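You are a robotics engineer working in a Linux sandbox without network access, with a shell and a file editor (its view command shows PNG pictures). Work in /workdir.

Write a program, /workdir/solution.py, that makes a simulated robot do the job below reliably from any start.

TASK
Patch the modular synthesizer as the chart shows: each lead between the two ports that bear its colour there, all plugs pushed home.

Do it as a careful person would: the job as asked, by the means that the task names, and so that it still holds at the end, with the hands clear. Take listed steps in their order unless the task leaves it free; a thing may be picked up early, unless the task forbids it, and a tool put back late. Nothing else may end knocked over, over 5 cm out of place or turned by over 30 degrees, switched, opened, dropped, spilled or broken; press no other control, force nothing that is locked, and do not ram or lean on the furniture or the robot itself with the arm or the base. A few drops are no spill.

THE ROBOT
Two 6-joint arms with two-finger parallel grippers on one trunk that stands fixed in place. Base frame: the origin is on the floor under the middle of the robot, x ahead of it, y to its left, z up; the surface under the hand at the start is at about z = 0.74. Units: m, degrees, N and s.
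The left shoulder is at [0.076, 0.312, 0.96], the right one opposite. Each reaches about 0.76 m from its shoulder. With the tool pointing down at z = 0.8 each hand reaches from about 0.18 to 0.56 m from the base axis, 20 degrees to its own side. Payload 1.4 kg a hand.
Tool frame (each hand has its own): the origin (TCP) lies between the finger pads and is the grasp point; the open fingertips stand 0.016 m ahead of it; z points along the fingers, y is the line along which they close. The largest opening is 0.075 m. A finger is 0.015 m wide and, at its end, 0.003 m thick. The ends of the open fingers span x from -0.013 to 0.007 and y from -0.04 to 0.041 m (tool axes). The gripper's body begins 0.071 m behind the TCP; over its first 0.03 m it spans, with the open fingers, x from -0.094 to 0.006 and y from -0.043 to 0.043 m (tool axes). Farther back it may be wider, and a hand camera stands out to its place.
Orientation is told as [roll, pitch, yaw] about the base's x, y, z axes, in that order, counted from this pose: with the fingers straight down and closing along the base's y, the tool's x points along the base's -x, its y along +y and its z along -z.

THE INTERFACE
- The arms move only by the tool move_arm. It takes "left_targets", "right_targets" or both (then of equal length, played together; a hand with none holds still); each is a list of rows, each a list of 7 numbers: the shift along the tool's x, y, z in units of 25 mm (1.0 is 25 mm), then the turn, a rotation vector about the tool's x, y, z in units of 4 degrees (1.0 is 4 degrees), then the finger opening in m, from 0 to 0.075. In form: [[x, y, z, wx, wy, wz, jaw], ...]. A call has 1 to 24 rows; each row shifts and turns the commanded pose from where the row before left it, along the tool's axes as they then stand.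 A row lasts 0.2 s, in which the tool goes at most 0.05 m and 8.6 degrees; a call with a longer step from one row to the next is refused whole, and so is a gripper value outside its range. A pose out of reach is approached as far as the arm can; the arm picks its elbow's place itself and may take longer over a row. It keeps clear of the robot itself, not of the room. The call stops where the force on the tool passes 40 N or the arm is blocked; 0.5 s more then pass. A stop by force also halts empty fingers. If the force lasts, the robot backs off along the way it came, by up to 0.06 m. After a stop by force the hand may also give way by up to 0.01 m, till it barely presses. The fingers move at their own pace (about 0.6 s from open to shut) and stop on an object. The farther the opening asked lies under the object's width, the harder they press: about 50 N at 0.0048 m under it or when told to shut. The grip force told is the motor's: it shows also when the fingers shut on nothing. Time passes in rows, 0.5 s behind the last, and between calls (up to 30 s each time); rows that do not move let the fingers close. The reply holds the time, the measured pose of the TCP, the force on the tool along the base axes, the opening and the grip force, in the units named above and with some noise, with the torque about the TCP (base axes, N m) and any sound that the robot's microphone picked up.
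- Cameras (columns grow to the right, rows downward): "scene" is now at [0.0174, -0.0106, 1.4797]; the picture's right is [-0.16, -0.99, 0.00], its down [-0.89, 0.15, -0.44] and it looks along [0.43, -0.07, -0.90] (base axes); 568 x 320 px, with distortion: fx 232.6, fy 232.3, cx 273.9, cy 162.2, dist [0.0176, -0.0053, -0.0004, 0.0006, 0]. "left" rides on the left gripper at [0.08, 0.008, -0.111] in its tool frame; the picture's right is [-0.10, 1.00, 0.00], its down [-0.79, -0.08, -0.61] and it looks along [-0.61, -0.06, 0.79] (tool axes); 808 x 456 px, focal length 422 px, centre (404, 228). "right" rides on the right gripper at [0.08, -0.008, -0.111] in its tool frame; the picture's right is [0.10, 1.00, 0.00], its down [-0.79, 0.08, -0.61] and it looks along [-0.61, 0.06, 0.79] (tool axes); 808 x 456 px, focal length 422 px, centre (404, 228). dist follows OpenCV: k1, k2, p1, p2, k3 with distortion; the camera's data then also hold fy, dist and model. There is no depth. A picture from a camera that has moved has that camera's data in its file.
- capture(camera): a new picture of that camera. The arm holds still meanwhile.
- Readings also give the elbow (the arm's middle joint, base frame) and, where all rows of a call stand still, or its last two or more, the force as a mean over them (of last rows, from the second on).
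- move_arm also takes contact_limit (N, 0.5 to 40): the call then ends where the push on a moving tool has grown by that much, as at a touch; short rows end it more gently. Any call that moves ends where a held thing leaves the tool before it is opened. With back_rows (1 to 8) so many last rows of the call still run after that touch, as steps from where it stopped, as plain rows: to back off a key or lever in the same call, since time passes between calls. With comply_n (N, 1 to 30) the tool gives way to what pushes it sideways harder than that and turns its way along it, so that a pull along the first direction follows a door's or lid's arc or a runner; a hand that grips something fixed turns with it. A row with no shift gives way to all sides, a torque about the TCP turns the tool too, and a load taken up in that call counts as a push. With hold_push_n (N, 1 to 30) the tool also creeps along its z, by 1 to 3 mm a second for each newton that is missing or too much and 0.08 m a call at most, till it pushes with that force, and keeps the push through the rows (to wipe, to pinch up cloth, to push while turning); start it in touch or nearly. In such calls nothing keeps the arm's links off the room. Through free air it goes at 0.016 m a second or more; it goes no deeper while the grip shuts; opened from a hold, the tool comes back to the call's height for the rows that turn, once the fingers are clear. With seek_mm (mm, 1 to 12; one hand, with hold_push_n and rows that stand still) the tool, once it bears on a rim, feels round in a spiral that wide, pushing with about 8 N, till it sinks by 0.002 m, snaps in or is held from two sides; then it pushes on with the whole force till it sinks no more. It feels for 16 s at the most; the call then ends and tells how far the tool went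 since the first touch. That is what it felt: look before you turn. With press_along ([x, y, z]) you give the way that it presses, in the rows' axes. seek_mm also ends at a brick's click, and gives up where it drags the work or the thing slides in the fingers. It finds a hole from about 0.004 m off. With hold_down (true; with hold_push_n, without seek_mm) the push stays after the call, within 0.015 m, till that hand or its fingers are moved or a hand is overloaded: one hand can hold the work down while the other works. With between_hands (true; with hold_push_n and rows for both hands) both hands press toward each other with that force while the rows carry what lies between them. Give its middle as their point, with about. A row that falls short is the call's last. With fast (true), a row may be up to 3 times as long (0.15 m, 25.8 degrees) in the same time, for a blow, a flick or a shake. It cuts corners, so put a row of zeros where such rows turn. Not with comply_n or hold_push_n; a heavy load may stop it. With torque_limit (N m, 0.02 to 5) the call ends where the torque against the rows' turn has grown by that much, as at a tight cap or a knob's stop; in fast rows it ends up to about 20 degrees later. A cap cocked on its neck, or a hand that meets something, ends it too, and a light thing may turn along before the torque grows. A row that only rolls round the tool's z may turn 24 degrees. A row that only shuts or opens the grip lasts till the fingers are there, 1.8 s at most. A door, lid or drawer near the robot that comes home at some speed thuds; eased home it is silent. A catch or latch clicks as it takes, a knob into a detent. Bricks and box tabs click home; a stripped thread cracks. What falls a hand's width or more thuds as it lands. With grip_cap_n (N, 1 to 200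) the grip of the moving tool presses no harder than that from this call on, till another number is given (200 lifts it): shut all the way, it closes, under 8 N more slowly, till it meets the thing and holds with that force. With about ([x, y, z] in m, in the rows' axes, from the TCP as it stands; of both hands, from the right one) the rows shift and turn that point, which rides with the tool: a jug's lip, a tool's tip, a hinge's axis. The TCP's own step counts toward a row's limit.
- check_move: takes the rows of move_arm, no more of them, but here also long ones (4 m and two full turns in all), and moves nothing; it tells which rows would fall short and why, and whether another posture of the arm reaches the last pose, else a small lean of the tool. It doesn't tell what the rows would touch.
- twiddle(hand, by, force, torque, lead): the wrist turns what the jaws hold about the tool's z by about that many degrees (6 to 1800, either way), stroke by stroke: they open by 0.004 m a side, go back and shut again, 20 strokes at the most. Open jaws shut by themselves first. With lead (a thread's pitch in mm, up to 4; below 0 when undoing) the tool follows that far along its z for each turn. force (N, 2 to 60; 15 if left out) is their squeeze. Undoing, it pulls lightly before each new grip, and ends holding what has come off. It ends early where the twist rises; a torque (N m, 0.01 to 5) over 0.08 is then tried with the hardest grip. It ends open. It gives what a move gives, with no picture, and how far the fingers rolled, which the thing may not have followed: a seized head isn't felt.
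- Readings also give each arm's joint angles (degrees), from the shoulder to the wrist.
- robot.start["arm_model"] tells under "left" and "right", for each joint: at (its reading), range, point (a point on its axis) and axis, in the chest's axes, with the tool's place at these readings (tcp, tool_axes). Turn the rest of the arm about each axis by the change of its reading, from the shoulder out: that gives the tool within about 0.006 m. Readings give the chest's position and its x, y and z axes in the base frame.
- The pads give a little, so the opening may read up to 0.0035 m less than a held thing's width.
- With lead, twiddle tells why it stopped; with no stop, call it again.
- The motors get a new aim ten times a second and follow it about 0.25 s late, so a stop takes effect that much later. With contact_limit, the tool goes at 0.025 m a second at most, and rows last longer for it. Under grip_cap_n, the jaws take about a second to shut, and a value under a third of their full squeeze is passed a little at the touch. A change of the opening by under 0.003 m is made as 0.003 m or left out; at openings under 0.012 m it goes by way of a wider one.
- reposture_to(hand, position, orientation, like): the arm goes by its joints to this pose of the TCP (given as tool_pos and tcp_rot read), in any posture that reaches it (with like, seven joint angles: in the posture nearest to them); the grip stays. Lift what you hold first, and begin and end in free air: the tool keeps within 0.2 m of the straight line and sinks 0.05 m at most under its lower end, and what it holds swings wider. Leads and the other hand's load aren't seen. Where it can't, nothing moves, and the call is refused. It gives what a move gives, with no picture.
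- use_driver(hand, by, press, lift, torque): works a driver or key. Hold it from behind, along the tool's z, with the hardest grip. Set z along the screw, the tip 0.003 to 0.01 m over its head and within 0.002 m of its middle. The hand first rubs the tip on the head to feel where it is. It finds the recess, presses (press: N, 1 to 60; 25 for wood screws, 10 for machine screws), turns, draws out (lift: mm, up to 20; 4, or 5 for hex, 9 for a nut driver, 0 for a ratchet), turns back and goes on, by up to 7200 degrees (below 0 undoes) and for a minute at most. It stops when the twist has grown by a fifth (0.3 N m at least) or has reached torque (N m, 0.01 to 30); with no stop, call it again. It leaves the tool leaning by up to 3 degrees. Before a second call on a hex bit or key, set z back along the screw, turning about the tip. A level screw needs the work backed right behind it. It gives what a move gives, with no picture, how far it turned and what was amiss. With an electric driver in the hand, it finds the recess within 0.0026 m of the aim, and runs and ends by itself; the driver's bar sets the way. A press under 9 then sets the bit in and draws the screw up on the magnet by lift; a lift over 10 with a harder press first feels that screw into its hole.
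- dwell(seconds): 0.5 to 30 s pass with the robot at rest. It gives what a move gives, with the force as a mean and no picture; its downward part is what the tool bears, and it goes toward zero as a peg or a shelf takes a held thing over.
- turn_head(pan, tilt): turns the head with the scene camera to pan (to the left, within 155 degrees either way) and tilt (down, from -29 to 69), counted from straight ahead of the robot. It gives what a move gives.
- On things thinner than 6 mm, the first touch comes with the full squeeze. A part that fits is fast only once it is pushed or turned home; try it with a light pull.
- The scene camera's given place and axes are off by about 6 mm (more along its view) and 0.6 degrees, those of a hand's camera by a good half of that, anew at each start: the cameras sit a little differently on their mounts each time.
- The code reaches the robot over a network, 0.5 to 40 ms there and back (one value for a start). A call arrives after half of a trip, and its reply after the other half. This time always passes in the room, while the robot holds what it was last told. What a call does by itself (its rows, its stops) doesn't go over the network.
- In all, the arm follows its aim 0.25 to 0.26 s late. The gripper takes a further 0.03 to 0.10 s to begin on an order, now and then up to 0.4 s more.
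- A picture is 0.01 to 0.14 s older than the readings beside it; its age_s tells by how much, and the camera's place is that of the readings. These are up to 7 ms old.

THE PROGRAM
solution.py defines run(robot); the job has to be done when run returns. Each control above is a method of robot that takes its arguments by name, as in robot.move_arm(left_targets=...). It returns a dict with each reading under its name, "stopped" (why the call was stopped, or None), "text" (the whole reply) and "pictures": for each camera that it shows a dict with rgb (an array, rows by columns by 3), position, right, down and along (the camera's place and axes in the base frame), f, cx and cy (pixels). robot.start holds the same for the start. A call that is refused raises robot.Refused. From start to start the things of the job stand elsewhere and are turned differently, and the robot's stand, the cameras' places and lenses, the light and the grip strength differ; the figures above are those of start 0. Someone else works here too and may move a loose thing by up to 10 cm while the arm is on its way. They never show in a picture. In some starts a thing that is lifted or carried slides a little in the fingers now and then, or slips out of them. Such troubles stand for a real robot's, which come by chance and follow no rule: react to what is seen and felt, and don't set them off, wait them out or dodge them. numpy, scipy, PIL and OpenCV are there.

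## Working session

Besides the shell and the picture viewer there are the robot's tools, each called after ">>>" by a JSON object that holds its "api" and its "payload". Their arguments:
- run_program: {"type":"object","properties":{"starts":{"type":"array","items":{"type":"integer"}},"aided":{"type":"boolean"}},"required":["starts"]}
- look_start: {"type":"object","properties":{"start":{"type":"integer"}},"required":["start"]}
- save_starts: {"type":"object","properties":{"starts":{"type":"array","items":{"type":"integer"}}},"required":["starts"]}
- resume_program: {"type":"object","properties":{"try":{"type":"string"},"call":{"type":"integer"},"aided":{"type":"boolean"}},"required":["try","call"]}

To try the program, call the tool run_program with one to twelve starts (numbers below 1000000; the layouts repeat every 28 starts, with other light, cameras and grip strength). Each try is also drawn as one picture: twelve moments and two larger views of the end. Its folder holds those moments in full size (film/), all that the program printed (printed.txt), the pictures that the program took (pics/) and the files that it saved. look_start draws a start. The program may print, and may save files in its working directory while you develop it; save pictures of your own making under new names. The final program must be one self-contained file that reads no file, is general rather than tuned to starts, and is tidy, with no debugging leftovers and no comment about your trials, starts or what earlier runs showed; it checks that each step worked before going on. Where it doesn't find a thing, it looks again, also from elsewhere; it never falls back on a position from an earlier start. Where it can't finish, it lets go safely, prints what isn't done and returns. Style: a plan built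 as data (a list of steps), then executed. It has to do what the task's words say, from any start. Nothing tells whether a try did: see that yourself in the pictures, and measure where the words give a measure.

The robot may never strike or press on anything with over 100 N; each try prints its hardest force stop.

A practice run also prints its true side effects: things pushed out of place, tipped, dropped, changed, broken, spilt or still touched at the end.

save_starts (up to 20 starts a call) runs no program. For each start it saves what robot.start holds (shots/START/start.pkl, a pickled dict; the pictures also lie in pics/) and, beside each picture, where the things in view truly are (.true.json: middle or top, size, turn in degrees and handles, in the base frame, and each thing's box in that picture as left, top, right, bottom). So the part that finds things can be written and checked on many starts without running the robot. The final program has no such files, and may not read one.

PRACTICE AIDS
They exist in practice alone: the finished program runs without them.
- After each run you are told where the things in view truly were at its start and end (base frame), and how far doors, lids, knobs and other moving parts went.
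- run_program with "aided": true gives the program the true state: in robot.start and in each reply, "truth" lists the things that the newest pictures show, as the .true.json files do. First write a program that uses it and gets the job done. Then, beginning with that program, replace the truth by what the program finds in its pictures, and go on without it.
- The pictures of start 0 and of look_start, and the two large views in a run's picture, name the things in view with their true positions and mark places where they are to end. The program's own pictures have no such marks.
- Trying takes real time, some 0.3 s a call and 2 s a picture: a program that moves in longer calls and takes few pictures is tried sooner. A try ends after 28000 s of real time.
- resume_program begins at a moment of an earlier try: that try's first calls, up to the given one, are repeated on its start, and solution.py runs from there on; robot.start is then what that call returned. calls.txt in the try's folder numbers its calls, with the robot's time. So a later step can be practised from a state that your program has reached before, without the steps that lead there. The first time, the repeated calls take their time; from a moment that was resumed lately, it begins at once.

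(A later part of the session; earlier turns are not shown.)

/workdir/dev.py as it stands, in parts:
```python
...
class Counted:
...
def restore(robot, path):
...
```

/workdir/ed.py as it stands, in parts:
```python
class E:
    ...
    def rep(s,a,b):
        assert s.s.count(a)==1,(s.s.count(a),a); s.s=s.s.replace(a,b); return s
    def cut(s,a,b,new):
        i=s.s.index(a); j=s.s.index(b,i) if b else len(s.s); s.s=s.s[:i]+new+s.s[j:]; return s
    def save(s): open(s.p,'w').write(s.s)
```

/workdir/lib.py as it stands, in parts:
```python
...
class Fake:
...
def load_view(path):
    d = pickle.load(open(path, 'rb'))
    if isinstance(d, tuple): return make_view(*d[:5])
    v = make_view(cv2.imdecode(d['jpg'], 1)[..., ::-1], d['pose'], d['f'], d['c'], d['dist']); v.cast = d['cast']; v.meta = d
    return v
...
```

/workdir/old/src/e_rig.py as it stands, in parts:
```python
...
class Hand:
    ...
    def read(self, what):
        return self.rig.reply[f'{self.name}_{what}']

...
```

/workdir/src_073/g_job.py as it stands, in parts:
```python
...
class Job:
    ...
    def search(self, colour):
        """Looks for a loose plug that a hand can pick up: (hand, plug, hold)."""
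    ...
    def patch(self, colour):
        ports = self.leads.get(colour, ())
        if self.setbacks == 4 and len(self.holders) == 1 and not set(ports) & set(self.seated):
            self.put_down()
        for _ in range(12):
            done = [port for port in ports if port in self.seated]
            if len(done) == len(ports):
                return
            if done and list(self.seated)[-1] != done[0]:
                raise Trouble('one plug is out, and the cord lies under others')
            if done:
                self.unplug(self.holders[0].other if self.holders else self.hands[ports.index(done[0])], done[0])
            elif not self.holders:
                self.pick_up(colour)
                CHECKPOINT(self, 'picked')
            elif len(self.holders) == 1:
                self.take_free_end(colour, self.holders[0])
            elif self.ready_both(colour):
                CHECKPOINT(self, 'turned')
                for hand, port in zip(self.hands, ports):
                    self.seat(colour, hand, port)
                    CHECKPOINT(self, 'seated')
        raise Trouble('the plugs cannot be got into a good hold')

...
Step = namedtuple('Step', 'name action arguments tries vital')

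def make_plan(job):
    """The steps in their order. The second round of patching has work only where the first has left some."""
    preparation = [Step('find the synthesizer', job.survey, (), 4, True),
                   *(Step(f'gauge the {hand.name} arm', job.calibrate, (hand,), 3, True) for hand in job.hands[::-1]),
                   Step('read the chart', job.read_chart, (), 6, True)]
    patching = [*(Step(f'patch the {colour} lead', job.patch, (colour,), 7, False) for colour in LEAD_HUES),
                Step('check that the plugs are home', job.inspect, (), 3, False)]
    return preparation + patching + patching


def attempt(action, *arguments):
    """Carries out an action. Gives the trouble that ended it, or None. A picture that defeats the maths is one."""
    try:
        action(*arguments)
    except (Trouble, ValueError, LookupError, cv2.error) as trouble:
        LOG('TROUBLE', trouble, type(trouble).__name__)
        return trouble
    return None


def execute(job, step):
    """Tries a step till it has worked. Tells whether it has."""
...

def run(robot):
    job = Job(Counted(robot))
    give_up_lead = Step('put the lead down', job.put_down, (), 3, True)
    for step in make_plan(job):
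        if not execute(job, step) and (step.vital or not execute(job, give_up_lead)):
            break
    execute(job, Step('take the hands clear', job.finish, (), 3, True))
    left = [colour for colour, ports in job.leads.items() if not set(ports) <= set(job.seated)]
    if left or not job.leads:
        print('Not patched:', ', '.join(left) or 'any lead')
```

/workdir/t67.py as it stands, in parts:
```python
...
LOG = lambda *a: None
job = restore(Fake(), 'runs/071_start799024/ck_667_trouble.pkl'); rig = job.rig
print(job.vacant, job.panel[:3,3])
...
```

```bash
cd /workdir; f(){ grep -v "settle\|arrived\|dwell\|panel \|travel\|capture\|standing\|    fit" $1/log.txt | grep -v "^#"; }; f runs/073_start924002 | awk '/======= orange/{p=1} /======= yellow/{p=0} p' | cut -c1-150 | sed -n 14,70p; ls runs/073_start924002 | grep seat_orange; grep -n "def cord_across" -A42 src/d_plug.py; cat show.py
```

```text
   hold left True [ 7.  -0.1 20.8] 56.7 [14.   1.3] tilt 44.6 
   hold right True [ 9.5  0.3 16.4] 61.1 [13.9 -2.7] tilt 49.6 
CHECKPOINT wall 160
   short [ 6.4 11.8] [16. 16.] [np.float64(-2.5), np.float64(-0.8)]
   short [ 1.5 10.7] [16. 16.] [np.float64(-3.7), np.float64(0.1)]
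   short [0.3 7.2] [16. 16.] [np.float64(-3.5), np.float64(2.3)]
   short [ 0.2 -0.8] [16. 16.] [np.float64(-3.5), np.float64(4.0)]
   hold left True [-2.2 -0.2 27.1] 16.8 [15.   2.6] tilt 5.0 
   hold right True [-0.4  0.2 23.5] 23.4 [12.   1.3] tilt 12.0 
CHECKPOINT turned 170
CHECKPOINT over 171
   hold left True [-2.  -0.3 27. ] 17.6 [14.9  2.7] tilt 1.3 
   tip - port [ 0.   0.1 10. ] [ 0.01  0.02 -1.  ] heading -35 ahead 0.04
   nose 12.2 [-0.2 -0.  -1.6]
   nose 3.2 False
   nose 0.5 False
   nose -3.4 False
   nose -3.6 False
   nose -5.9 False
CHECKPOINT over 184
   hold left True [-2.5 -0.3 26.6] 17.0 [14.4  2.9] tilt 0.2 
   tip - port [-0.6  1.8 19.2] [ 0. -0. -1.] heading -50 ahead 0.04
   cord 239
CHECKPOINT over 197
   hold left True [-2.4 -0.2 26.4] 16.8 [14.2  2.6] tilt 0.2 
   tip - port [ 1.9 -0.9 11.6] [ 0. -0. -1.] heading -50 ahead 0.04
   cord 249
CHECKPOINT over 211
   hold left True [-2.3 -0.3 26.3] 17.1 [14.2  2.6] tilt 0.4 
   tip - port [ 1.3  0.5 10. ] [-0.   -0.01 -1.  ] heading -50 ahead 0.04
   cord 289
   nose 11.9 [ 0.6  1.3 -1.9]
   nose 7.0 [-0.   0.  -6.8]
   nose 0.0 False
   nose -4.1 False
   nose -4.3 False
   nose -6.1 False
   nose -6.4 False
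   nose -7.2 True
CHECKPOINT seated 244
CHECKPOINT over 245
   hold right True [-0.3  0.3 23.8] 24.6 [12.3  1.6] tilt 2.5 
   tip - port [-5.5 -2.5 14. ] [-0.04 -0.03 -1.  ] heading 35 ahead 0.02
   nose 12.3 [ 0.3  0.4 -1.5]
   nose -0.6 True
CHECKPOINT seated 256
CHECKPOINT done 256
======= orange
v0174_seat_orange_left+.pkl
v0174_seat_orange_left.pkl
v0187_seat_orange_left+.pkl
v0187_seat_orange_left.pkl
v0200_seat_orange_left+.pkl
v0200_seat_orange_left.pkl
v0214_seat_orange_left+.pkl
v0214_seat_orange_left.pkl
v0248_seat_orange_right+.pkl
v0248_seat_orange_right.pkl
261:def cord_across(view, colours, spot):
262-    """The way in which to brush a cord of these colours off the port at a spot; None if none lies there."""
263-    offsets = Sheet(-0.009, 0.009, -0.009, 0.009, 0.0005).points.reshape(-1, 3)
264-    offsets = offsets[np.linalg.norm(offsets, axis=1) < 0.009]
265-    uv = view.project(spot + offsets + UP * 0.002)
266-    covered = [offsets[sample(likeness(view, colour) * view.free, uv) > 0.7, :2] for colour in colours]
267-    cord = max(covered, key=len, default=[])
268-    if len(cord) > 30: LOG('   cord', len(cord))
269-    if len(cord) < 80:
270-        return None
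271-    across = np.linalg.eigh(np.cov(cord.T))[1][:, 0]
272-    return np.r_[across * np.copysign(1, across @ cord.mean(0)), 0]
273-
274-
275-def mask_fingers(view, hands, point):
276-    """Notes where the hands (tool pose, opening) hide from the camera what lies as far off as the point."""
277-    grid = np.stack(np.meshgrid(*(np.arange(0, n, 2) for n in view.size)), -1) + 0.5
278-    near = np.linalg.norm(grid - view.project(point), axis=2) < 130
279-    eye = view.pose[:3, 3]
280-    points = eye + view.rays(grid[near]) * apply(inverse(view.pose), point)[2]
281-    hidden = np.zeros(near.shape, bool)
282-    for tool, opening in hands:
283-        start, local = apply(inverse(tool), eye), apply(inverse(tool), points)
284-        x, y, z = np.float32(local[:, None] + np.linspace(0, 0.9, 40)[:, None] ** 2 * (start - local)[:, None]).T
285-        back, out = 0.017 - z, np.abs(y) - opening / 2
286-        finger = (back > 0) & (back < 0.09) & (x < 0.008) & (x > -0.008 - 0.55 * back) & (out > -0.001)
287-        body = (back > 0.08) & (back < 0.2) & (x < 0.012) & (x > -0.095) & (out < 0.045)
288-        hidden[near] |= (finger & (out < 0.005 + 0.33 * back) | body).any(0)
289-    view.free = view.frame_mask() * cv2.resize(np.float32(~hidden), tuple(view.size))
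290-
291-
292-# ---------------------------------------------------------------- plugs in the fingers
293-# A hold is a plug in the tool frame. Its slant is the angle from the fingers' direction toward the hand's camera.
294-
295-PAD = np.array([-0.004, 0.0, 0.012])            # the middle of the pads' contact with a plug picked off a surface
296-DEEP_PAD = np.array([-0.0034, 0.0, 0.0098])     # the same for a plug taken in the air
297-GRIP_BEHIND = 0.017                             # how far behind its nose a plug is taken in the air
298-PICK_SLANT, TAKE_SLANT, SEAT_SLANT = 57.0, 63.0, 16.0
299-TURNABLE = (-5.0, 74.0)                         # slants from which a plug can be turned at the case's wall
300-
301-
302-def hold_at(slant, ahead=0.015, pad=PAD):
303-    way = np.array([np.sin(np.radians(slant)), 0, np.cos(np.radians(slant))])
import sys
from lib import *
# show.py RUN GLOB COLS W H SCALE : crops around the first plug
run,pat,cols,W,H,S=sys.argv[1],sys.argv[2],int(sys.argv[3]),int(sys.argv[4]),int(sys.argv[5]),float(sys.argv[6])
fs=sorted(sum([glob.glob(f'runs/{run}/v{p}*.pkl') for p in pat.split(',')],[]))
ims=[]
for f in fs:
    v=load_view(f); pl=v.meta['plugs']
    im=cv2.resize(v.rgb,None,fx=S,fy=S,interpolation=cv2.INTER_CUBIC if S>1 else cv2.INTER_AREA)
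    if len(sys.argv)<8:
        for p in pl: draw_plug(v,p,im,S=S)
    c=v.project(middle(pl[0])) if pl else v.size/2
    w,h=int(min(W,808)*S),int(min(H,456)*S)
    x=int(np.clip(c[0]*S-w/2,0,im.shape[1]-w)); y=int(np.clip(c[1]*S-h/2,0,im.shape[0]-h))
    im=im[y:y+h,x:x+w,::-1].copy(); cv2.putText(im,f.split('/')[-1][1:-4]+' '+f.split('/')[1][-3:],(4,14),0,.5,(255,255,255),1)
    ims.append(np.pad(im,((0,2),(0,2),(0,0))))
while len(ims)%cols: ims.append(0*ims[0])
cv2.imwrite('view/a.png',np.vstack([np.hstack(ims[i:i+cols]) for i in range(0,len(ims),cols)]))
```

```bash
cd /workdir; python3 show.py 073_start924002 '*seat_orange_left,*seat_orange_right' 4 200 200 2 raw
```

```text
(no output)
```

View /workdir/view/a.png

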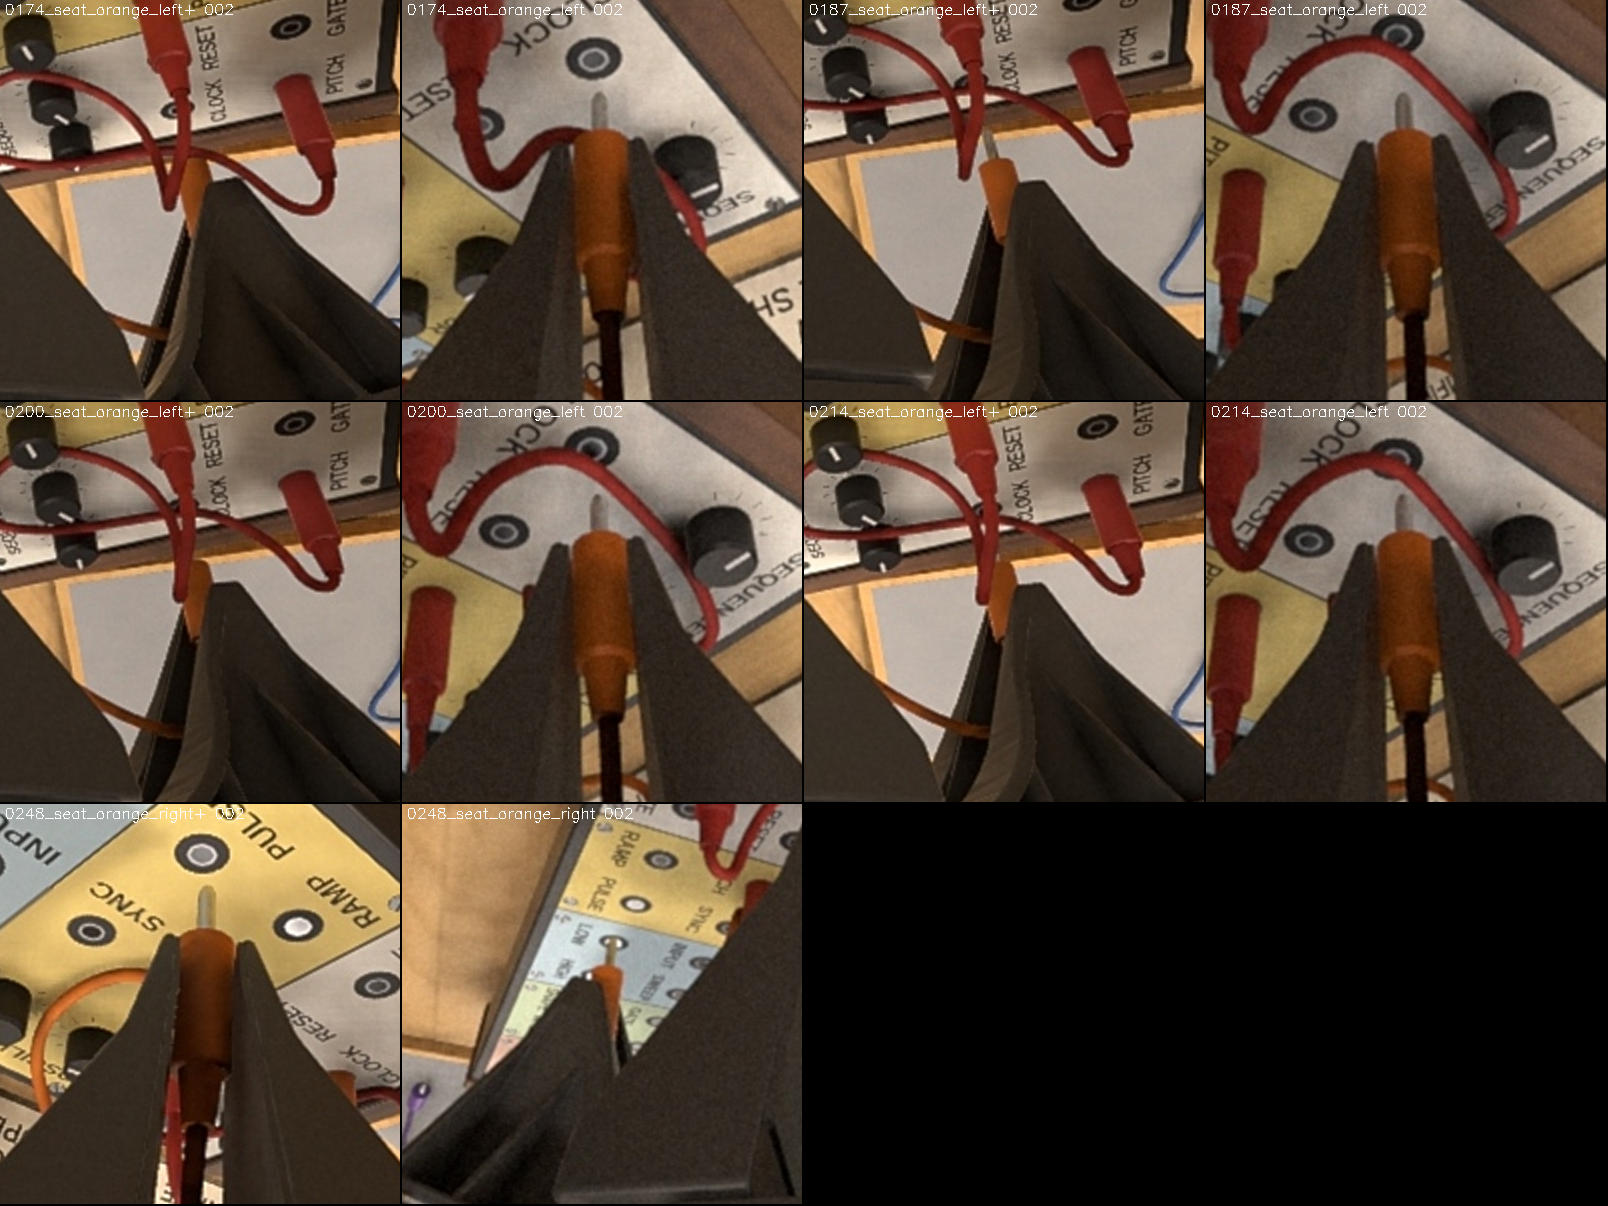

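```bash
cd /workdir; cat > t68.py <<'E'
import glob, re, sys, collections
stat = collections.defaultdict(lambda: collections.Counter())
for pre in sys.argv[1:]:
    for run in sorted(glob.glob(f'runs/{pre}*')):
        txt = open(run + '/log.txt').read()
        if 'meet the robot' in txt and pre == '071' and run[-6:] in ('711001', '799024'): txt = txt.split("meet the robot")[0]
        for sec in re.split(r'^======= ', txt, flags=re.M)[1:]:
            colour = sec.split('\n')[0]
            per = collections.defaultdict(list)
            for body in sec.split('CHECKPOINT over')[1:]:
                body = body.split('CHECKPOINT')[0]
                m = re.search(r'hold (left|right)', body)
                if m: per[m.group(1)].append(body)
            for hand, bodies in per.items():
                s = stat[colour, hand]; s['n'] += 1
                cords = [int(c) for b in bodies for c in re.findall(r'   cord (\d+)', b)]
                s['cord'] += any(c >= 80 for c in cords); s['cord3'] += sum(c >= 80 for c in cords) >= 3
                s['slow'] += sum(b.count('False\n') for b in bodies) >= 2
                s['again'] += sum('nose' in b for b in bodies) > 1
for k, s in stat.items(): print(k, dict(s))
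E
python3 t68.py 053 059 062 063 071 073; cat src/e_chart.py | head -80; grep -n "LEAD_HUES" src/*.py
```

```text
('red', 'left') {'n': 56, 'cord': 0, 'cord3': 0, 'slow': 0, 'again': 0}
('red', 'right') {'n': 56, 'cord': 0, 'cord3': 0, 'slow': 0, 'again': 0}
('orange', 'left') {'n': 56, 'cord': 5, 'cord3': 5, 'slow': 9, 'again': 5}
('orange', 'right') {'n': 56, 'cord': 0, 'cord3': 0, 'slow': 1, 'again': 0}
('yellow', 'left') {'n': 55, 'cord': 0, 'cord3': 0, 'slow': 0, 'again': 0}
('yellow', 'right') {'n': 55, 'cord': 3, 'cord3': 2, 'slow': 1, 'again': 1}
('green', 'left') {'n': 56, 'cord': 0, 'cord3': 0, 'slow': 1, 'again': 0}
('green', 'right') {'n': 55, 'cord': 0, 'cord3': 0, 'slow': 0, 'again': 0}
('blue', 'left') {'n': 55, 'cord': 3, 'cord3': 0, 'slow': 1, 'again': 2}
('blue', 'right') {'n': 55, 'cord': 0, 'cord3': 0, 'slow': 0, 'again': 0}
('purple', 'left') {'n': 55, 'cord': 0, 'cord3': 0, 'slow': 0, 'again': 0}
('purple', 'right') {'n': 55, 'cord': 0, 'cord3': 0, 'slow': 0, 'again': 0}
('white', 'left') {'n': 54, 'cord': 0, 'cord3': 0, 'slow': 4, 'again': 6}
('white', 'right') {'n': 53, 'cord': 0, 'cord3': 0, 'slow': 2, 'again': 0}


# ---------------------------------------------------------------- the chart
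# Chart frame: like the panel's, of which the chart's diagram is an enlargement; the card leans back.

CHART_SCALE, CHART_LEAN, CHART_FOOT = 1.25, np.radians(60), 0.146
CARD = np.array([(-0.135, -0.205, -0.03), (0.162, 0.205, 0.0)])
DOT_HUES = {'red': (0.98, 0.08), 'orange': (0.53, 0.82), 'yellow': (0.13, 1.05), 'green': (-0.53, 0.45),
            'blue': (-0.42, -0.45), 'purple': (0.27, -0.54)}


def chart_pose(x, y, yaw):
    axes = turn(UP * yaw) @ turn((0, -CHART_LEAN, 0))
    return frame(axes, np.array([x, y, TABLE_Z]) + axes[:, 0] * CHART_FOOT)


def chart_sketch(points):
    """The rough look of the chart's diagram, whatever its leads are."""
    x, y = points[..., 0] / CHART_SCALE, points[..., 1] / CHART_SCALE
    rgb = np.empty(x.shape + (3,), np.float32)
    rgb[:] = (220, 212, 190)
    inset = np.minimum(0.065 - abs(x - 0.040), 5 * PORT_PITCH - abs(y))
    rgb[inset > 0] = MODULE_TINTS[np.clip((2.5 - y / (2 * PORT_PITCH)).astype(int), 0, 4)][inset > 0]
    rgb[abs(inset) < 0.0012] = 60
    return rgb


def find_chart(view):
    """The best match of the chart's sketch in a picture: (score, chart pose)."""
    sheet, stamp = Sheet(-0.11, 0.22, -0.42, 0.42, 0.003), Sheet(-0.039, 0.141, -0.201, 0.201, 0.003)
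    sketch = cv2.GaussianBlur(opponent(chart_sketch(stamp.points)), (0, 0), 1.0) * np.float32([0.5, 1, 1])
    colours = opponent(cv2.GaussianBlur(view.rgb, (0, 0), 1.5)) * np.float32([0.5, 1, 1])

    def match(x, yaw):
        pose = chart_pose(x, 0, yaw)
        look = sheet.draw(view, colours, inverse(view.pose) @ pose)[0]
        _, score, _, (col, row) = cv2.minMaxLoc(cv2.matchTemplate(look, sketch, cv2.TM_CCOEFF_NORMED))
        return score, x, yaw, pose @ frame(p=(*(sheet.place((row, col)) - stamp.origin), 0))

    best = (-1.0, 0.54, 0.0, None)
    for spans in ((0.12, 0.45), (0.04, 0.15), (0.012, 0.05)):
        best = max((match(best[1] + a * spans[0], best[2] + b * spans[1])
                    for a in np.linspace(-1, 1, 5) for b in np.linspace(-1, 1, 5)), key=lambda m: m[0])
    return best[0], best[3]


def stood_on_table(chart, eye):
    """The chart moved along the line of sight till its foot is on the table."""
    sight = chart[:3, 3] - eye
    return frame(p=sight * (chart_pose(0, 0, 0)[2, 3] - chart[2, 3]) / min(sight[2], -0.1)) @ chart


def behind_chart(chart, eye, point):
    """Whether the card stands between an eye and a point."""
    eye, point = apply(inverse(chart), [eye, point])
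    crossing = eye + (point - eye) * eye[2] / (eye[2] - point[2])
    return point[2] < 0.01 and np.all((crossing[:2] > CARD[0, :2] - 0.02) & (crossing[:2] < CARD[1, :2] + 0.02))


def read_dots(view, chart):
    """The chart's leads as {colour: two ports}, or None unless each colour marks just two."""
    sheet = Sheet(-0.03, 0.075, -0.2, 0.2, 0.001)
    rgb, seen = sheet.draw(view, view.rgb, inverse(view.pose) @ chart)
    look = opponent(rgb)
    disc = cv2.getStructuringElement(cv2.MORPH_ELLIPSE, (13, 13)).astype(np.float32)
    rim = cv2.getStructuringElement(cv2.MORPH_ELLIPSE, (21, 21)).astype(np.float32)
    rim -= np.pad(cv2.getStructuringElement(cv2.MORPH_ELLIPSE, (17, 17)), 2)
    inner, outer = (cv2.filter2D(look, -1, shape / shape.sum()) for shape in (disc, rim))
    standing_out = np.linalg.norm(inner - outer, axis=2)
    places = np.array(list(PORTS.values()))[:, :2] * CHART_SCALE
    shifts, skews = np.mgrid[-8:9, -8:9].reshape(2, -1).T * sheet.pitch, np.mgrid[-4:5, -4:5].reshape(2, -1).T * 0.008
    cells = sheet.index(places + shifts[:, None, None] + skews[:, None] * places[:, 1:]).reshape(-1, len(PORTS), 2)
    fits = np.sqrt(standing_out[cells[..., 0], cells[..., 1]]).sum(1)
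    leads = {}
    for port, (row, col) in zip(PORTS, cells[fits.argmax()]):
        if not seen[row, col]:
            return None
        dot = rgb[row - 6:row + 7, col - 6:col + 7][disc > 0]
        light = dot.max(1) / np.percentile(rgb[row - 12:row + 13, col - 12:col + 13].max(2), 70)
        hue = hues(dot) - view.cast
src/d_plug.py:10:LEAD_HUES = {'red': ((0.75, 0.02), (1.40, 0.30)), 'orange': ((0.47, 0.62), (0.70, 1.40)),
src/d_plug.py:51:        others = {**LEAD_HUES, **OTHER_HUES}
src/e_chart.py:90:                for colour in LEAD_HUES if colour in leads}
src/g_job.py:641:    patching = [*(Step(f'patch the {colour} lead', job.patch, (colour,), 7, False) for colour in LEAD_HUES),
```

```bash
cd /workdir; f(){ grep -v "settle\|arrived\|dwell\|panel \|travel\|capture\|standing\|    fit" $1/log.txt | grep -v "^#"; }; f runs/073_start840015 | awk '/======= yellow/{p=1} /======= green/{p=0} p' | cut -c1-130 | sed -n 7,62p; f runs/073_start826021 | awk '/======= white/{p=1} /======= check/{p=0} p' | cut -c1-130 | sed -n 9,50p; python3 show.py 073_start840015 '03[0-3]*hang_yellow,03[0-3]*caught_yellow,03[0-3]*after_yellow_left' 6 200 200 1.5; sed -n 196,232p src/d_plug.py
```

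```text
   plug green 0.64 [ 0.4418 -0.2809  0.7515] [ 0.09  1.   -0.01] 
   plug green 0.63 [ 0.4034 -0.2778  0.7526] [ 0.09  1.   -0.01] 
   plug yellow 0.75 [ 0.3333 -0.2714  0.7523] [ 0.08  1.   -0.04] 
   plug yellow 0.74 [ 0.3714 -0.2748  0.7525] [ 0.09  0.99 -0.04] 
   plug yellow 0.73 [ 0.3343 -0.2716  0.7556] [ 0.1   0.99 -0.05] 
   plug yellow 0.66 [ 0.3731 -0.2743  0.7518] [0.1 1.  0. ] 
   plug yellow 0.7 [ 0.3345 -0.2718  0.7561] [ 0.08  1.   -0.04] 
   plug yellow 0.7 [ 0.3733 -0.2745  0.7527] [ 0.11  0.99 -0.01] 
CHECKPOINT picked 215
   hanging 0.77 [ 3.6 -5.9  0.4] [-0.05  0.18 -0.98] [-29.4  -4.5  94.5] 
   hanging 0.71 [ 1.6 -2.7 -0.3] [ 0.03  0.03 -1.  ] [-23.7  -4.2  38.1] 
   hanging 0.72 [ 1.9 -3.2 -0.5] [ 0.04 -0.01 -1.  ] [-1.4 -4.2  3.3] 
   caught 0 59.4 [15.6 -5.5]
CHECKPOINT taken 231
   hold left True [11.2 -0.2 17.5] 58.3 [15.8 -3.3] tilt 45.8 
   hold right True [ 7.2  0.2 19.5] 56.3 [13.5  0. ] tilt 44.3 
CHECKPOINT wall 237
   short [14.7  9.7] [11. 16.] [np.float64(-4.6), np.float64(-1.2)]
   short [13.6  7.5] [11. 16.] [np.float64(-3.5), np.float64(0.1)]
   short [11.8 -0. ] [11. 16.] [np.float64(-2.1), np.float64(0.7)]
   short [ 4.3 -1.4] [11. 16.] [np.float64(0.2), np.float64(0.8)]
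   short [-7.  -1.8] [11. 16.] [np.float64(1.0), np.float64(0.8)]
   hold left True [-7.4  0.5 30.5] 19.0 [16.4  9.2] tilt 6.9 
   hold right True [-1.3  0.  25.4] 18.0 [13.6  1.6] tilt 6.0 
   hanging 0.56 [68.  -1.5 19.8] [-0.4   0.22 -0.89] [-62.   57.  114.2] 
   hanging 0.78 [38.7 32.2 -7. ] [ 0.17 -0.56 -0.81] [  0.4  48.  125.5] 
   hanging 0.75 [ 13.3 -15.9  -3.8] [ 0.1  -0.47 -0.88] [-34.4  -2.2 109.7] 
   hanging 0.66 [-4.6  4.5  0. ] [ 0.13 -0.53 -0.84] [-20.4  -5.5  34.1] 
   hanging 0.59 [  5.9 -12.6  -0.4] [ 0.03 -0.31 -0.95] [-10.8  -5.7  17.2] 
   hanging 0.66 [ 2.4 -1.7 -0.5] [ 0.18 -0.5  -0.85] [ 2.1 -3.4 -0.6] 
   caught 0 31.7 [13.  -1.8]
CHECKPOINT taken 275
   hold left True [ 6.8  0.1 17.3] 28.3 [ 9.8 -7. ] tilt 15.9 
   hold right True [-1.3  0.1 25.3] 18.2 [13.5  1.6] tilt 6.3 
   hanging 0.58 [60.4  7.5 19.6] [ 0.04 -0.47 -0.88] [-48.1  54.4  96.4] 
   hanging 0.77 [37.8 31.4 -8.2] [ 0.13 -0.55 -0.83] [  1.3  47.6 126.9] 
   hanging 0.74 [ 7.1 -8.6 -2.6] [ 0.09 -0.49 -0.87] [-29.1  -4.3 100.8] 
   hanging 0.66 [-4.9  7.7 -0.1] [ 0.13 -0.57 -0.81] [-19.6  -5.9  31.3] 
   hanging 0.64 [  8.  -16.2  -0. ] [ 0.09 -0.5  -0.86] [-11.7  -4.6  19.4] 
   hanging 0.61 [ 0.6 -1.7 -0.1] [ 0.03 -0.39 -0.92] [-2.5 -4.7  2.8] 
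   caught 0 34.4 [15.1 -6.7]
CHECKPOINT taken 307
   hold left True [12.6 -0.2 15.6] 30.5 [ 11.5 -12.5] tilt 18.1 
   hold right True [-1.2  0.1 25.3] 18.3 [13.5  1.5] tilt 6.2 
   hanging 0.61 [39.7 30.3 19.3] [ 0.12 -0.53 -0.84] [-32.8  49.   69.1] 
   hanging 0.73 [ 45.4  22.1 -10.6] [ 0.07 -0.5  -0.87] [ -2.   51.5 138.9] 
   hanging 0.68 [-0.9  1.2  0.2] [ 0.08 -0.47 -0.88] [-26.4  -5.6  88.3] 
   hanging 0.59 [  5.4 -14.3  -0.9] [-0.01 -0.26 -0.97] [-32.4  -7.9  56.1] 
   hanging 0.66 [ 0.5  4.3 -0.4] [ 0.16 -0.5  -0.85] [ 4.7 -1.8 -3.4] 
   hanging 0.7 [0.4 2.  1.7] [ 0.11 -0.49 -0.86] [-5.6 -1.9 -2.9] 
   caught 0 34.5 [14.8 -6.4]
CHECKPOINT taken 338
   hold left True [12.  -0.1 15.8] 30.8 [ 11.4 -11.8] tilt 18.3 
   hold right True [-1.1  0.1 25.5] 18.4 [13.7  1.5] tilt 6.3 
   hanging 0.57 [54.7  8.7 18.8] [-0.44  0.2  -0.88] [-50.5  51.3 101.3] 
   hanging 0.71 [ 44.7  20.9 -11.5] [ 0.05 -0.49 -0.87] [ -2.9  48.7 139.6] 
   plug white 0.68 [ 0.3579 -0.378   0.7551] [ 0.01  1.   -0.06] 
   plug white 0.64 [ 0.3197 -0.3782  0.7556] [-0.03  1.   -0.06] 
   plug white 0.41 [ 0.373  -0.4413  0.7494] [ 0.07 -1.    0.04] 
CHECKPOINT picked 551
   hanging 0.78 [-4.4  0.7  2.2] [-0.04  0.17 -0.98] [-27.3  -2.4  92.1] 
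   hanging 0.68 [-0.2 -3.9 -0.3] [ 0.    0.07 -1.  ] [-23.9  -0.5  44.1] 
   hanging 0.6 [ 0.9 -0.6 -0.2] [ 0.02  0.05 -1.  ] [-2.   1.   4.3] 
   caught 0 63.4 [18.4 -5.3]
CHECKPOINT taken 566
   hold left True [14.3  0.  16.7] 61.9 [18.3 -4.5] tilt 50.1 
   hold right True [ 6.5 -0.8 17. ] 55.5 [11.5 -1.9] tilt 42.7 
CHECKPOINT wall 572
   short [4.9 6.3] [26. 16.] [np.float64(-2.8), np.float64(-4.0)]
   short [2.2 3.6] [26. 16.] [np.float64(-0.5), np.float64(-4.0)]
   short [-0.1  0. ] [26. 16.] [np.float64(0.3), np.float64(-2.7)]
   hold left True [ 2.  -0.3 26.5] 15.3 [15.6 -1.9] tilt 4.0 
   hold right True [ 0.2 -1.  21.9] 24.4 [10.7  0.3] tilt 13.0 
   hanging 0.68 [31.4 35.7 17.3] [ 0.35 -0.44 -0.83] [-28.6  44.   63.4] 
   hanging 0.79 [ 33.4  32.5 -10.2] [ 0.3  -0.38 -0.88] [  3.3  44.  129.3] 
   hanging 0.82 [ 4.3 -6.9 -2. ] [ 0.32 -0.4  -0.86] [-29.5  -1.  100. ] 
   hanging 0.73 [-2.9  4.1 -0.6] [ 0.31 -0.4  -0.86] [-24.    2.7  39.6] 
   hanging 0.65 [ 0.7 -0.4  0.2] [ 0.33 -0.42 -0.85] [-3.4  1.4  4.6] 
   caught 0 31.6 [15.4 -1.6]
CHECKPOINT taken 605
   hold left True [ 2.9  0.1 28.9] 33.8 [17.9  3.7] tilt 22.2 
   hold right True [-0.2 -0.8 22.1] 27.1 [10.7  1.2] tilt 15.0 
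CHECKPOINT wall 611
   short [-2.1] [26] [np.float64(-2.8)]
   hold left True [-5.4  0.2 32.3] 8.0 [19.9  4.2] tilt 3.6 
   hold right True [-0.2 -1.2 22.2] 27.7 [10.8  1.3] tilt 15.9 
   hanging 0.66 [28.7 43.3 18.9] [ 0.36 -0.45 -0.82] [-27.   43.8  57.5] 
   hanging 0.76 [ 35.1  32.1 -11.4] [ 0.31 -0.4  -0.86] [  6.9  45.7 130.7] 
   hanging 0.8 [-7.6 15.1  1.1] [ 0.35 -0.47 -0.81] [-16.   -0.4  76.8] 
   hanging 0.72 [ 1.9 -6.3 -1.3] [ 0.35 -0.46 -0.82] [-28.2  -1.8  48.3] 
   hanging 0.71 [ 1.5 -1.7  0.2] [ 0.34 -0.44 -0.83] [-2.4  0.1  8.2] 
   caught 0 29.0 [15.4 -1.5]
CHECKPOINT taken 643
   hold left True [ 2.5 -0.1 28.8] 28.9 [17.9  2.5] tilt 17.3 
   hold right True [-0.2 -0.8 22.2] 27.7 [10.8  1.3] tilt 15.5 
CHECKPOINT turned 648
CHECKPOINT over 649
   hold left True [ 2.6 -0.1 28.4] 30.4 [17.5  2.6] tilt 2.1 
    for _ in range(40):
        _, depth, _, uv = cv2.minMaxLoc(thickness)
        if depth < 2.5:
            break
        cv2.circle(thickness, uv, int(max(depth * 1.5, 3)), 0, -1)
        point = view.on_level(uv, level(view.on_level(uv, PANEL_Z)))
        distance = apply(inverse(view.pose), point)[2]
        if distance < 0.05 or not 0.5 < depth * distance / (view.f[0] * RADIUS) < 1.7:
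            continue

        def merit(guesses):
            off_level = ((middle(guesses)[:, 2] - point[2]) / 0.004) ** 2 + (guesses[1][:, 2] / 0.1) ** 2
            return plug_scores([view], colour, guesses) - 0.01 * off_level

        guesses = point + shifts[:, None] * ways, ways
        merits = merit(guesses)
        if merits.max() > 0.28:
            plug = pick(guesses, merits.argmax())
            slides = sight_axes(view, plug) * [[0.0006], [0.0012], [0.002]]
            found.append(climb(merit, plug, slides, np.diag([0.05, 0.05, 0.02])))
    distinct = []
    for score, plug in sorted(found, key=lambda item: -item[0]):
        if all(np.linalg.norm(middle(plug) - middle(other)) > 0.016 for _, other in distinct):
            distinct.append((score - 0.04 * (colour == 'white'), plug))     # much else is white, too
    return distinct


def find_hanging(view, colour, expected, spread, lean):
    """The best hanging plug within about a spread (m) and a lean of an expected one: (score, plug). Its size tells
    how far off it is. A lean along the line of sight counts only where it fits clearly better."""
    centre, across = middle(expected), sight_axes(view, (expected[0], -UP))[0]
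    way = unit(across * (across @ expected[1]) + UP * expected[1][2])

    def merit(guesses):
        doubts = np.c_[(middle(guesses) - centre) / spread, (guesses[1] - way) / lean]
        return plug_scores([view], colour, guesses) - 0.02 * np.linalg.norm(doubts, axis=1)
```

View /workdir/view/a.png

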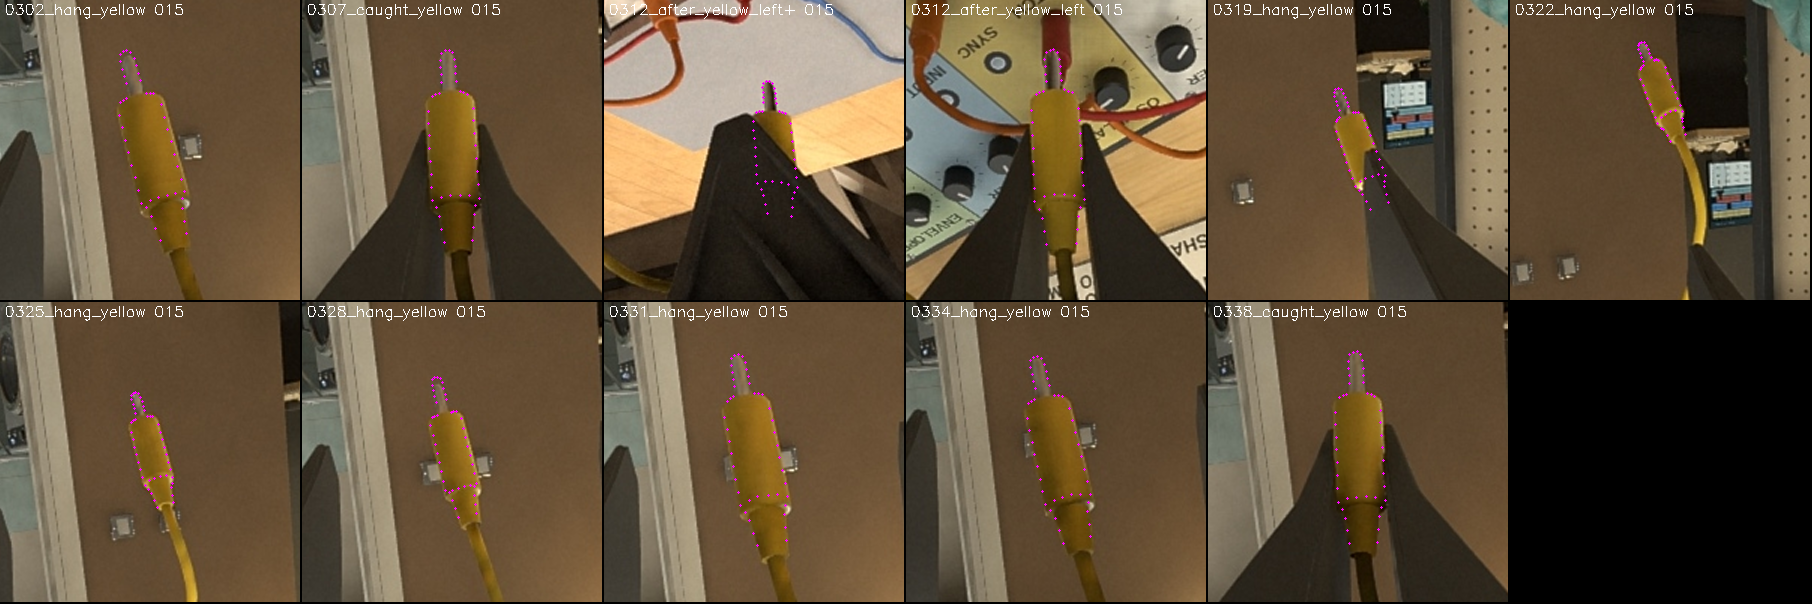

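```bash
cd /workdir; sed -n 78,100p src/e_chart.py; grep -n "^PORTS" -B3 -A3 src/b_panel.py; cat > e1.py <<'E'
from ed import E
e = E('src/g_job.py')
e.cut("def make_plan(job):", "def attempt(", '''def preparation(job):
    return [Step('find the synthesizer', job.survey, (), 4, True),
            *(Step(f'gauge the {hand.name} arm', job.calibrate, (hand,), 3, True) for hand in job.hands[::-1]),
            Step('read the chart', job.read_chart, (), 6, True)]


def patching_order(leads):
    """A cord runs back from its plug over the port behind, so the lead for that port goes first."""
    order, waiting = [], list(leads)
    while waiting:
        behind = {colour: {(row + 1, column) for row, column in leads[colour]} for colour in waiting}
        order.append(min(waiting, key=lambda colour: sum(len(behind[colour] & set(leads[c])) for c in waiting)))
        waiting.remove(order[-1])
    return order


def patching(job):
    """Two rounds; the second has work only where the first has left some."""
    return 2 * [*(Step(f'patch the {colour} lead', job.patch, (colour,), 7, False)
                  for colour in patching_order(job.leads)),
                Step('check that the plugs are home', job.inspect, (), 3, False)]


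''')
e.cut("def run(robot):", None, '''def carry_out(job, plan):
    """Executes the steps of a plan in their order. Tells whether it got to the end."""
    give_up_lead = Step('put the lead down', job.put_down, (), 3, True)
    return all(execute(job, step) or (not step.vital and execute(job, give_up_lead)) for step in plan)


def run(robot):
    job = Job(Counted(robot))
    if carry_out(job, preparation(job)):
        carry_out(job, patching(job))
    execute(job, Step('take the hands clear', job.finish, (), 3, True))
    left = [colour for colour, ports in job.leads.items() if not set(ports) <= set(job.seated)]
    if left or not job.leads:
        print('Not patched:', ', '.join(left) or 'any lead')
''')
e.rep("        ports = self.leads.get(colour, ())\n", "        ports = self.leads[colour]\n")
e.save()
E
python3 e1.py; python3 - <<'E'
exec(open('lib.py').read())
job = restore(Fake(), 'runs/071_start799024/ck_667_trouble.pkl')
print(job.leads, patching_order(job.leads)); print([s.name for s in patching(job)])
E
./mk.sh x1.py; grep -h "^chart" runs/0[67]*/log.txt | cut -d' ' -f3- | sort | uniq -c;  grep -h -A8 "======= read" runs/073_start938022/log.txt | cut -c1-200 | tail -3; python3 show.py 073_start938022 '*chart' 2 808 456 1
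```

```text
        dot = rgb[row - 6:row + 7, col - 6:col + 7][disc > 0]
        light = dot.max(1) / np.percentile(rgb[row - 12:row + 13, col - 12:col + 13].max(2), 70)
        hue = hues(dot) - view.cast
        tinted = np.linalg.norm(hue, axis=1) > 0.3
        nearest = np.linalg.norm(hue[:, None] - list(DOT_HUES.values()), axis=2).argmin(1)
        votes = {name: (tinted & (nearest == k)).sum() for k, name in enumerate(DOT_HUES)}
        votes.update({'white': (~tinted & (light > 0.8)).sum(), 'black': (~tinted & (light < 0.45)).sum()})
        colour = max(votes, key=votes.get)
        if colour != 'black':
            leads.setdefault(colour, []).append(port)
    if leads and all(len(ports) == 2 for ports in leads.values()):
        return {colour: tuple(sorted(leads[colour], key=lambda port: port[::-1]))
                for colour in LEAD_HUES if colour in leads}
    return None
6-TABLE_Z = 0.74
7-PANEL_Z = TABLE_Z + 0.048
8-PORT_PITCH, ROW_PITCH = 0.0304, 0.036
9:PORTS = {(row, col): np.array([row * ROW_PITCH, (4.5 - col) * PORT_PITCH, 0.0])
10-         for row in range(2) for col in range(10)}
11-MODULE_TINTS = np.array([(215, 208, 190), (235, 208, 110), (190, 208, 208), (200, 215, 155), (235, 190, 160)])
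12-
{'red': ((0, 0), (1, 2)), 'orange': ((1, 0), (0, 3)), 'yellow': ((0, 2), (1, 4)), 'green': ((0, 1), (1, 6)), 'blue': ((1, 5), (0, 7)), 'purple': ((0, 4), (1, 8)), 'white': ((0, 6), (1, 9))} ['orange', 'red', 'yellow', 'green', 'blue', 'purple', 'white']
['patch the orange lead', 'patch the red lead', 'patch the yellow lead', 'patch the green lead', 'patch the blue lead', 'patch the purple lead', 'patch the white lead', 'check that the plugs are home', 'patch the orange lead', 'patch the red lead', 'patch the yellow lead', 'patch the green lead', 'patch the blue lead', 'patch the purple lead', 'patch the white lead', 'check that the plugs are home']
      1 None
     40 {'red': ((0, 0), (1, 2)), 'orange': ((1, 0), (0, 3)), 'yellow': ((0, 2), (1, 4)), 'green': ((0, 1), (1, 6)), 'blue': ((1, 5), (0, 7)), 'purple': ((0, 4), (1, 8)), 'white': ((0, 6), (1, 9))}
   travel 0.138 [1]
#39 move_arm t=55.2  R 13 [0.2983, -0.4051, 1.0022] F[2.8, -0.1, 1.3] w0.0/39.9  
   arrived [[2.0, 0.4]]
```

View /workdir/view/a.png

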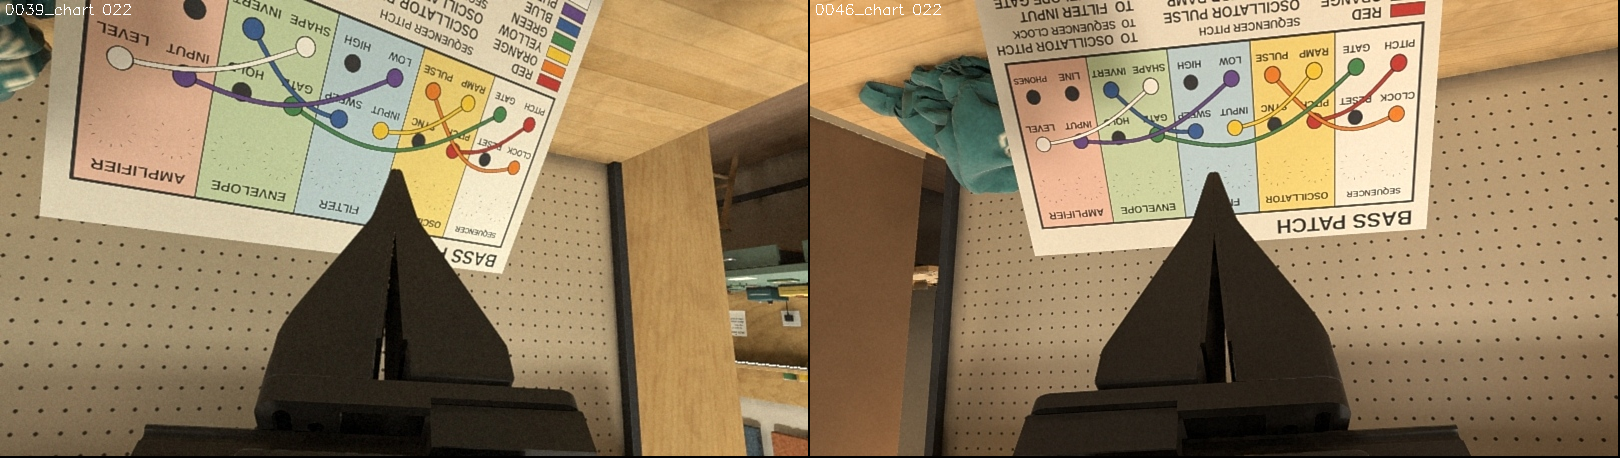

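```bash
cd /workdir; python3 - <<'E'
import cv2, numpy as np, glob
exec(open('lib.py').read())
best = None
for f in glob.glob('runs/073_start9[23]*/v*chart.pkl') + glob.glob('runs/073_start8[19]*/v*chart.pkl'): print(f)
a = cv2.imread('start0/pics/000_scene.png'); print(a.shape)
ims = [cv2.imread(f) for f in sorted(glob.glob('runs/073_start938022/pics/*.png'))[:1]]
v = load_view(glob.glob('runs/073_start896009/v*chart.pkl')[0]); im = v.rgb[::-1, ::-1, ::-1]
cv2.imwrite('view/a.png', np.vstack([cv2.resize(a[0:160, 130:430], (1212, 646), interpolation=cv2.INTER_CUBIC), cv2.resize(im, (1212, 684))]))
E
```

```text
runs/073_start938022/v0039_chart.pkl
runs/073_start938022/v0046_chart.pkl
runs/073_start924002/v0039_chart.pkl
runs/073_start896009/v0039_chart.pkl
runs/073_start812016/v0039_chart.pkl
(320, 568, 3)
```

View /workdir/view/a.png

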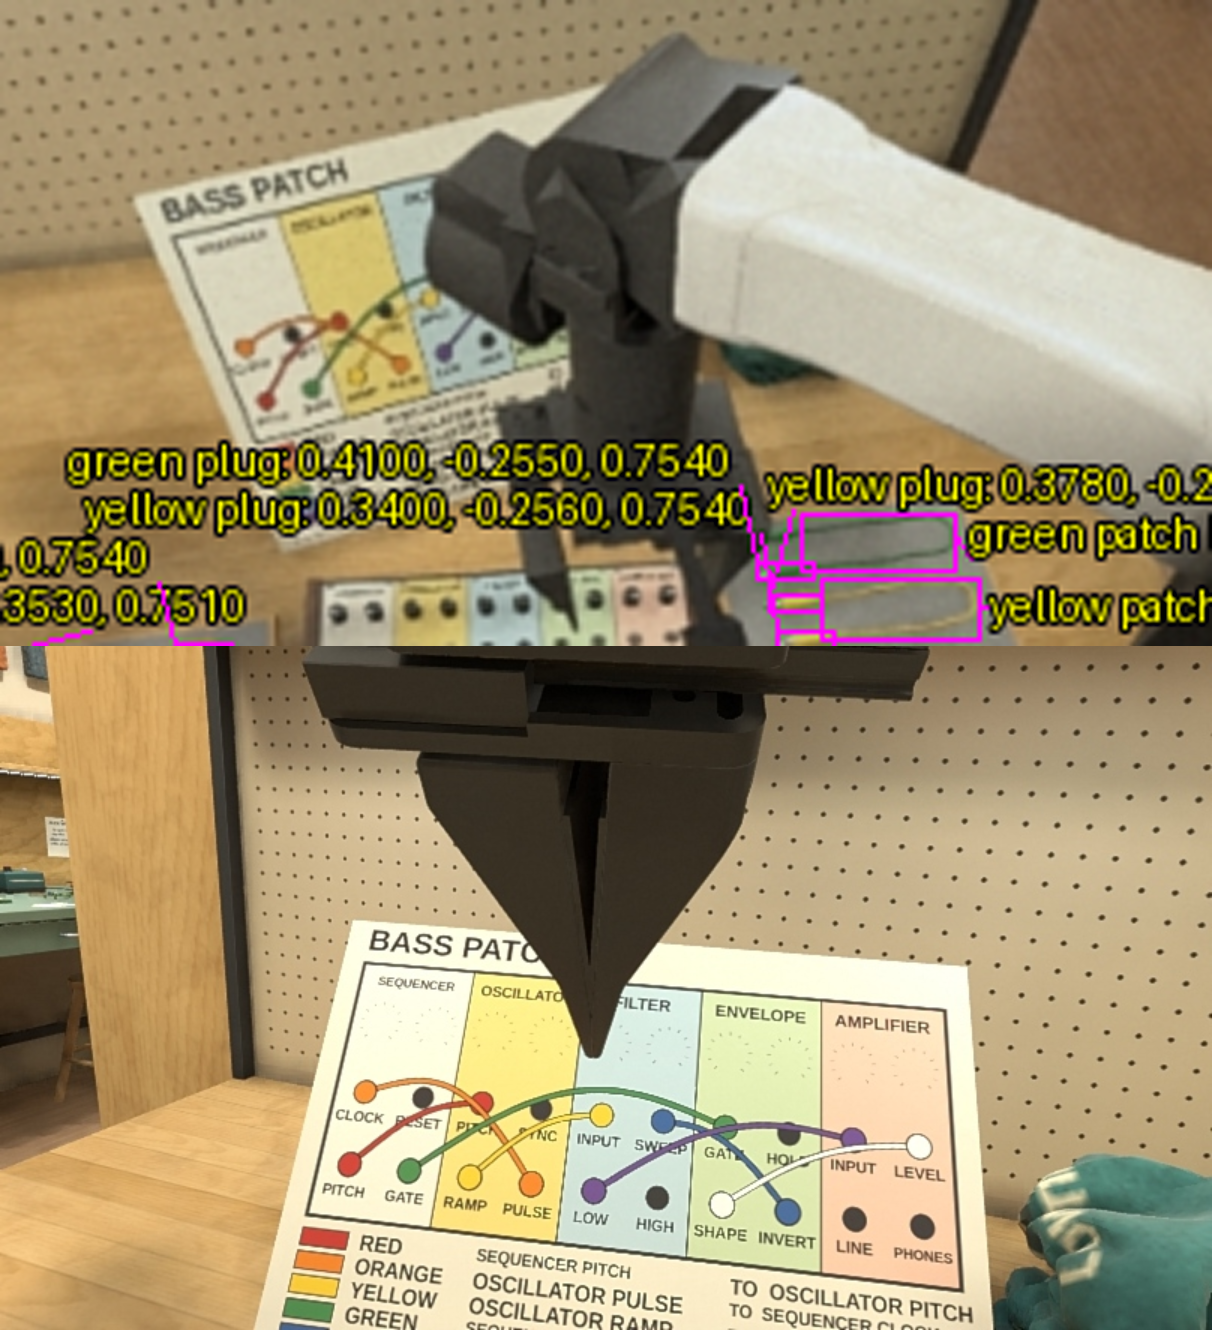

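```bash
cd /workdir; python3 - <<'E'
import cv2, numpy as np, glob
fs = sorted(glob.glob('runs/073_start896009/pics/*.png'))[:14]; print(fs)
ims = [cv2.resize(cv2.imread(f), (808, 456))[::-1, ::-1] for f in fs if 'scene' not in f]
cv2.imwrite('view/a.png', np.vstack([np.hstack(ims[i:i+2]) for i in (2, 4)]))
E
python3 -c "
for s in (952000,966001,980003,994004,10006,24008+2,38011,52012,66018,80019,94023,108025): print(s, s%28, end='; ')"
```

```text
['runs/073_start896009/pics/000_left.png', 'runs/073_start896009/pics/000_right.png', 'runs/073_start896009/pics/000_scene.png', 'runs/073_start896009/pics/003_scene.png', 'runs/073_start896009/pics/007_right.png', 'runs/073_start896009/pics/010_right.png', 'runs/073_start896009/pics/014_right.png', 'runs/073_start896009/pics/017_right.png', 'runs/073_start896009/pics/021_right.png', 'runs/073_start896009/pics/026_left.png', 'runs/073_start896009/pics/029_left.png', 'runs/073_start896009/pics/033_left.png', 'runs/073_start896009/pics/036_left.png', 'runs/073_start896009/pics/040_left.png']
952000 0; 966001 1; 980003 3; 994004 4; 10006 10; 24010 14; 38011 15; 52012 16; 66018 22; 80019 23; 94023 27; 108025 1; 
```

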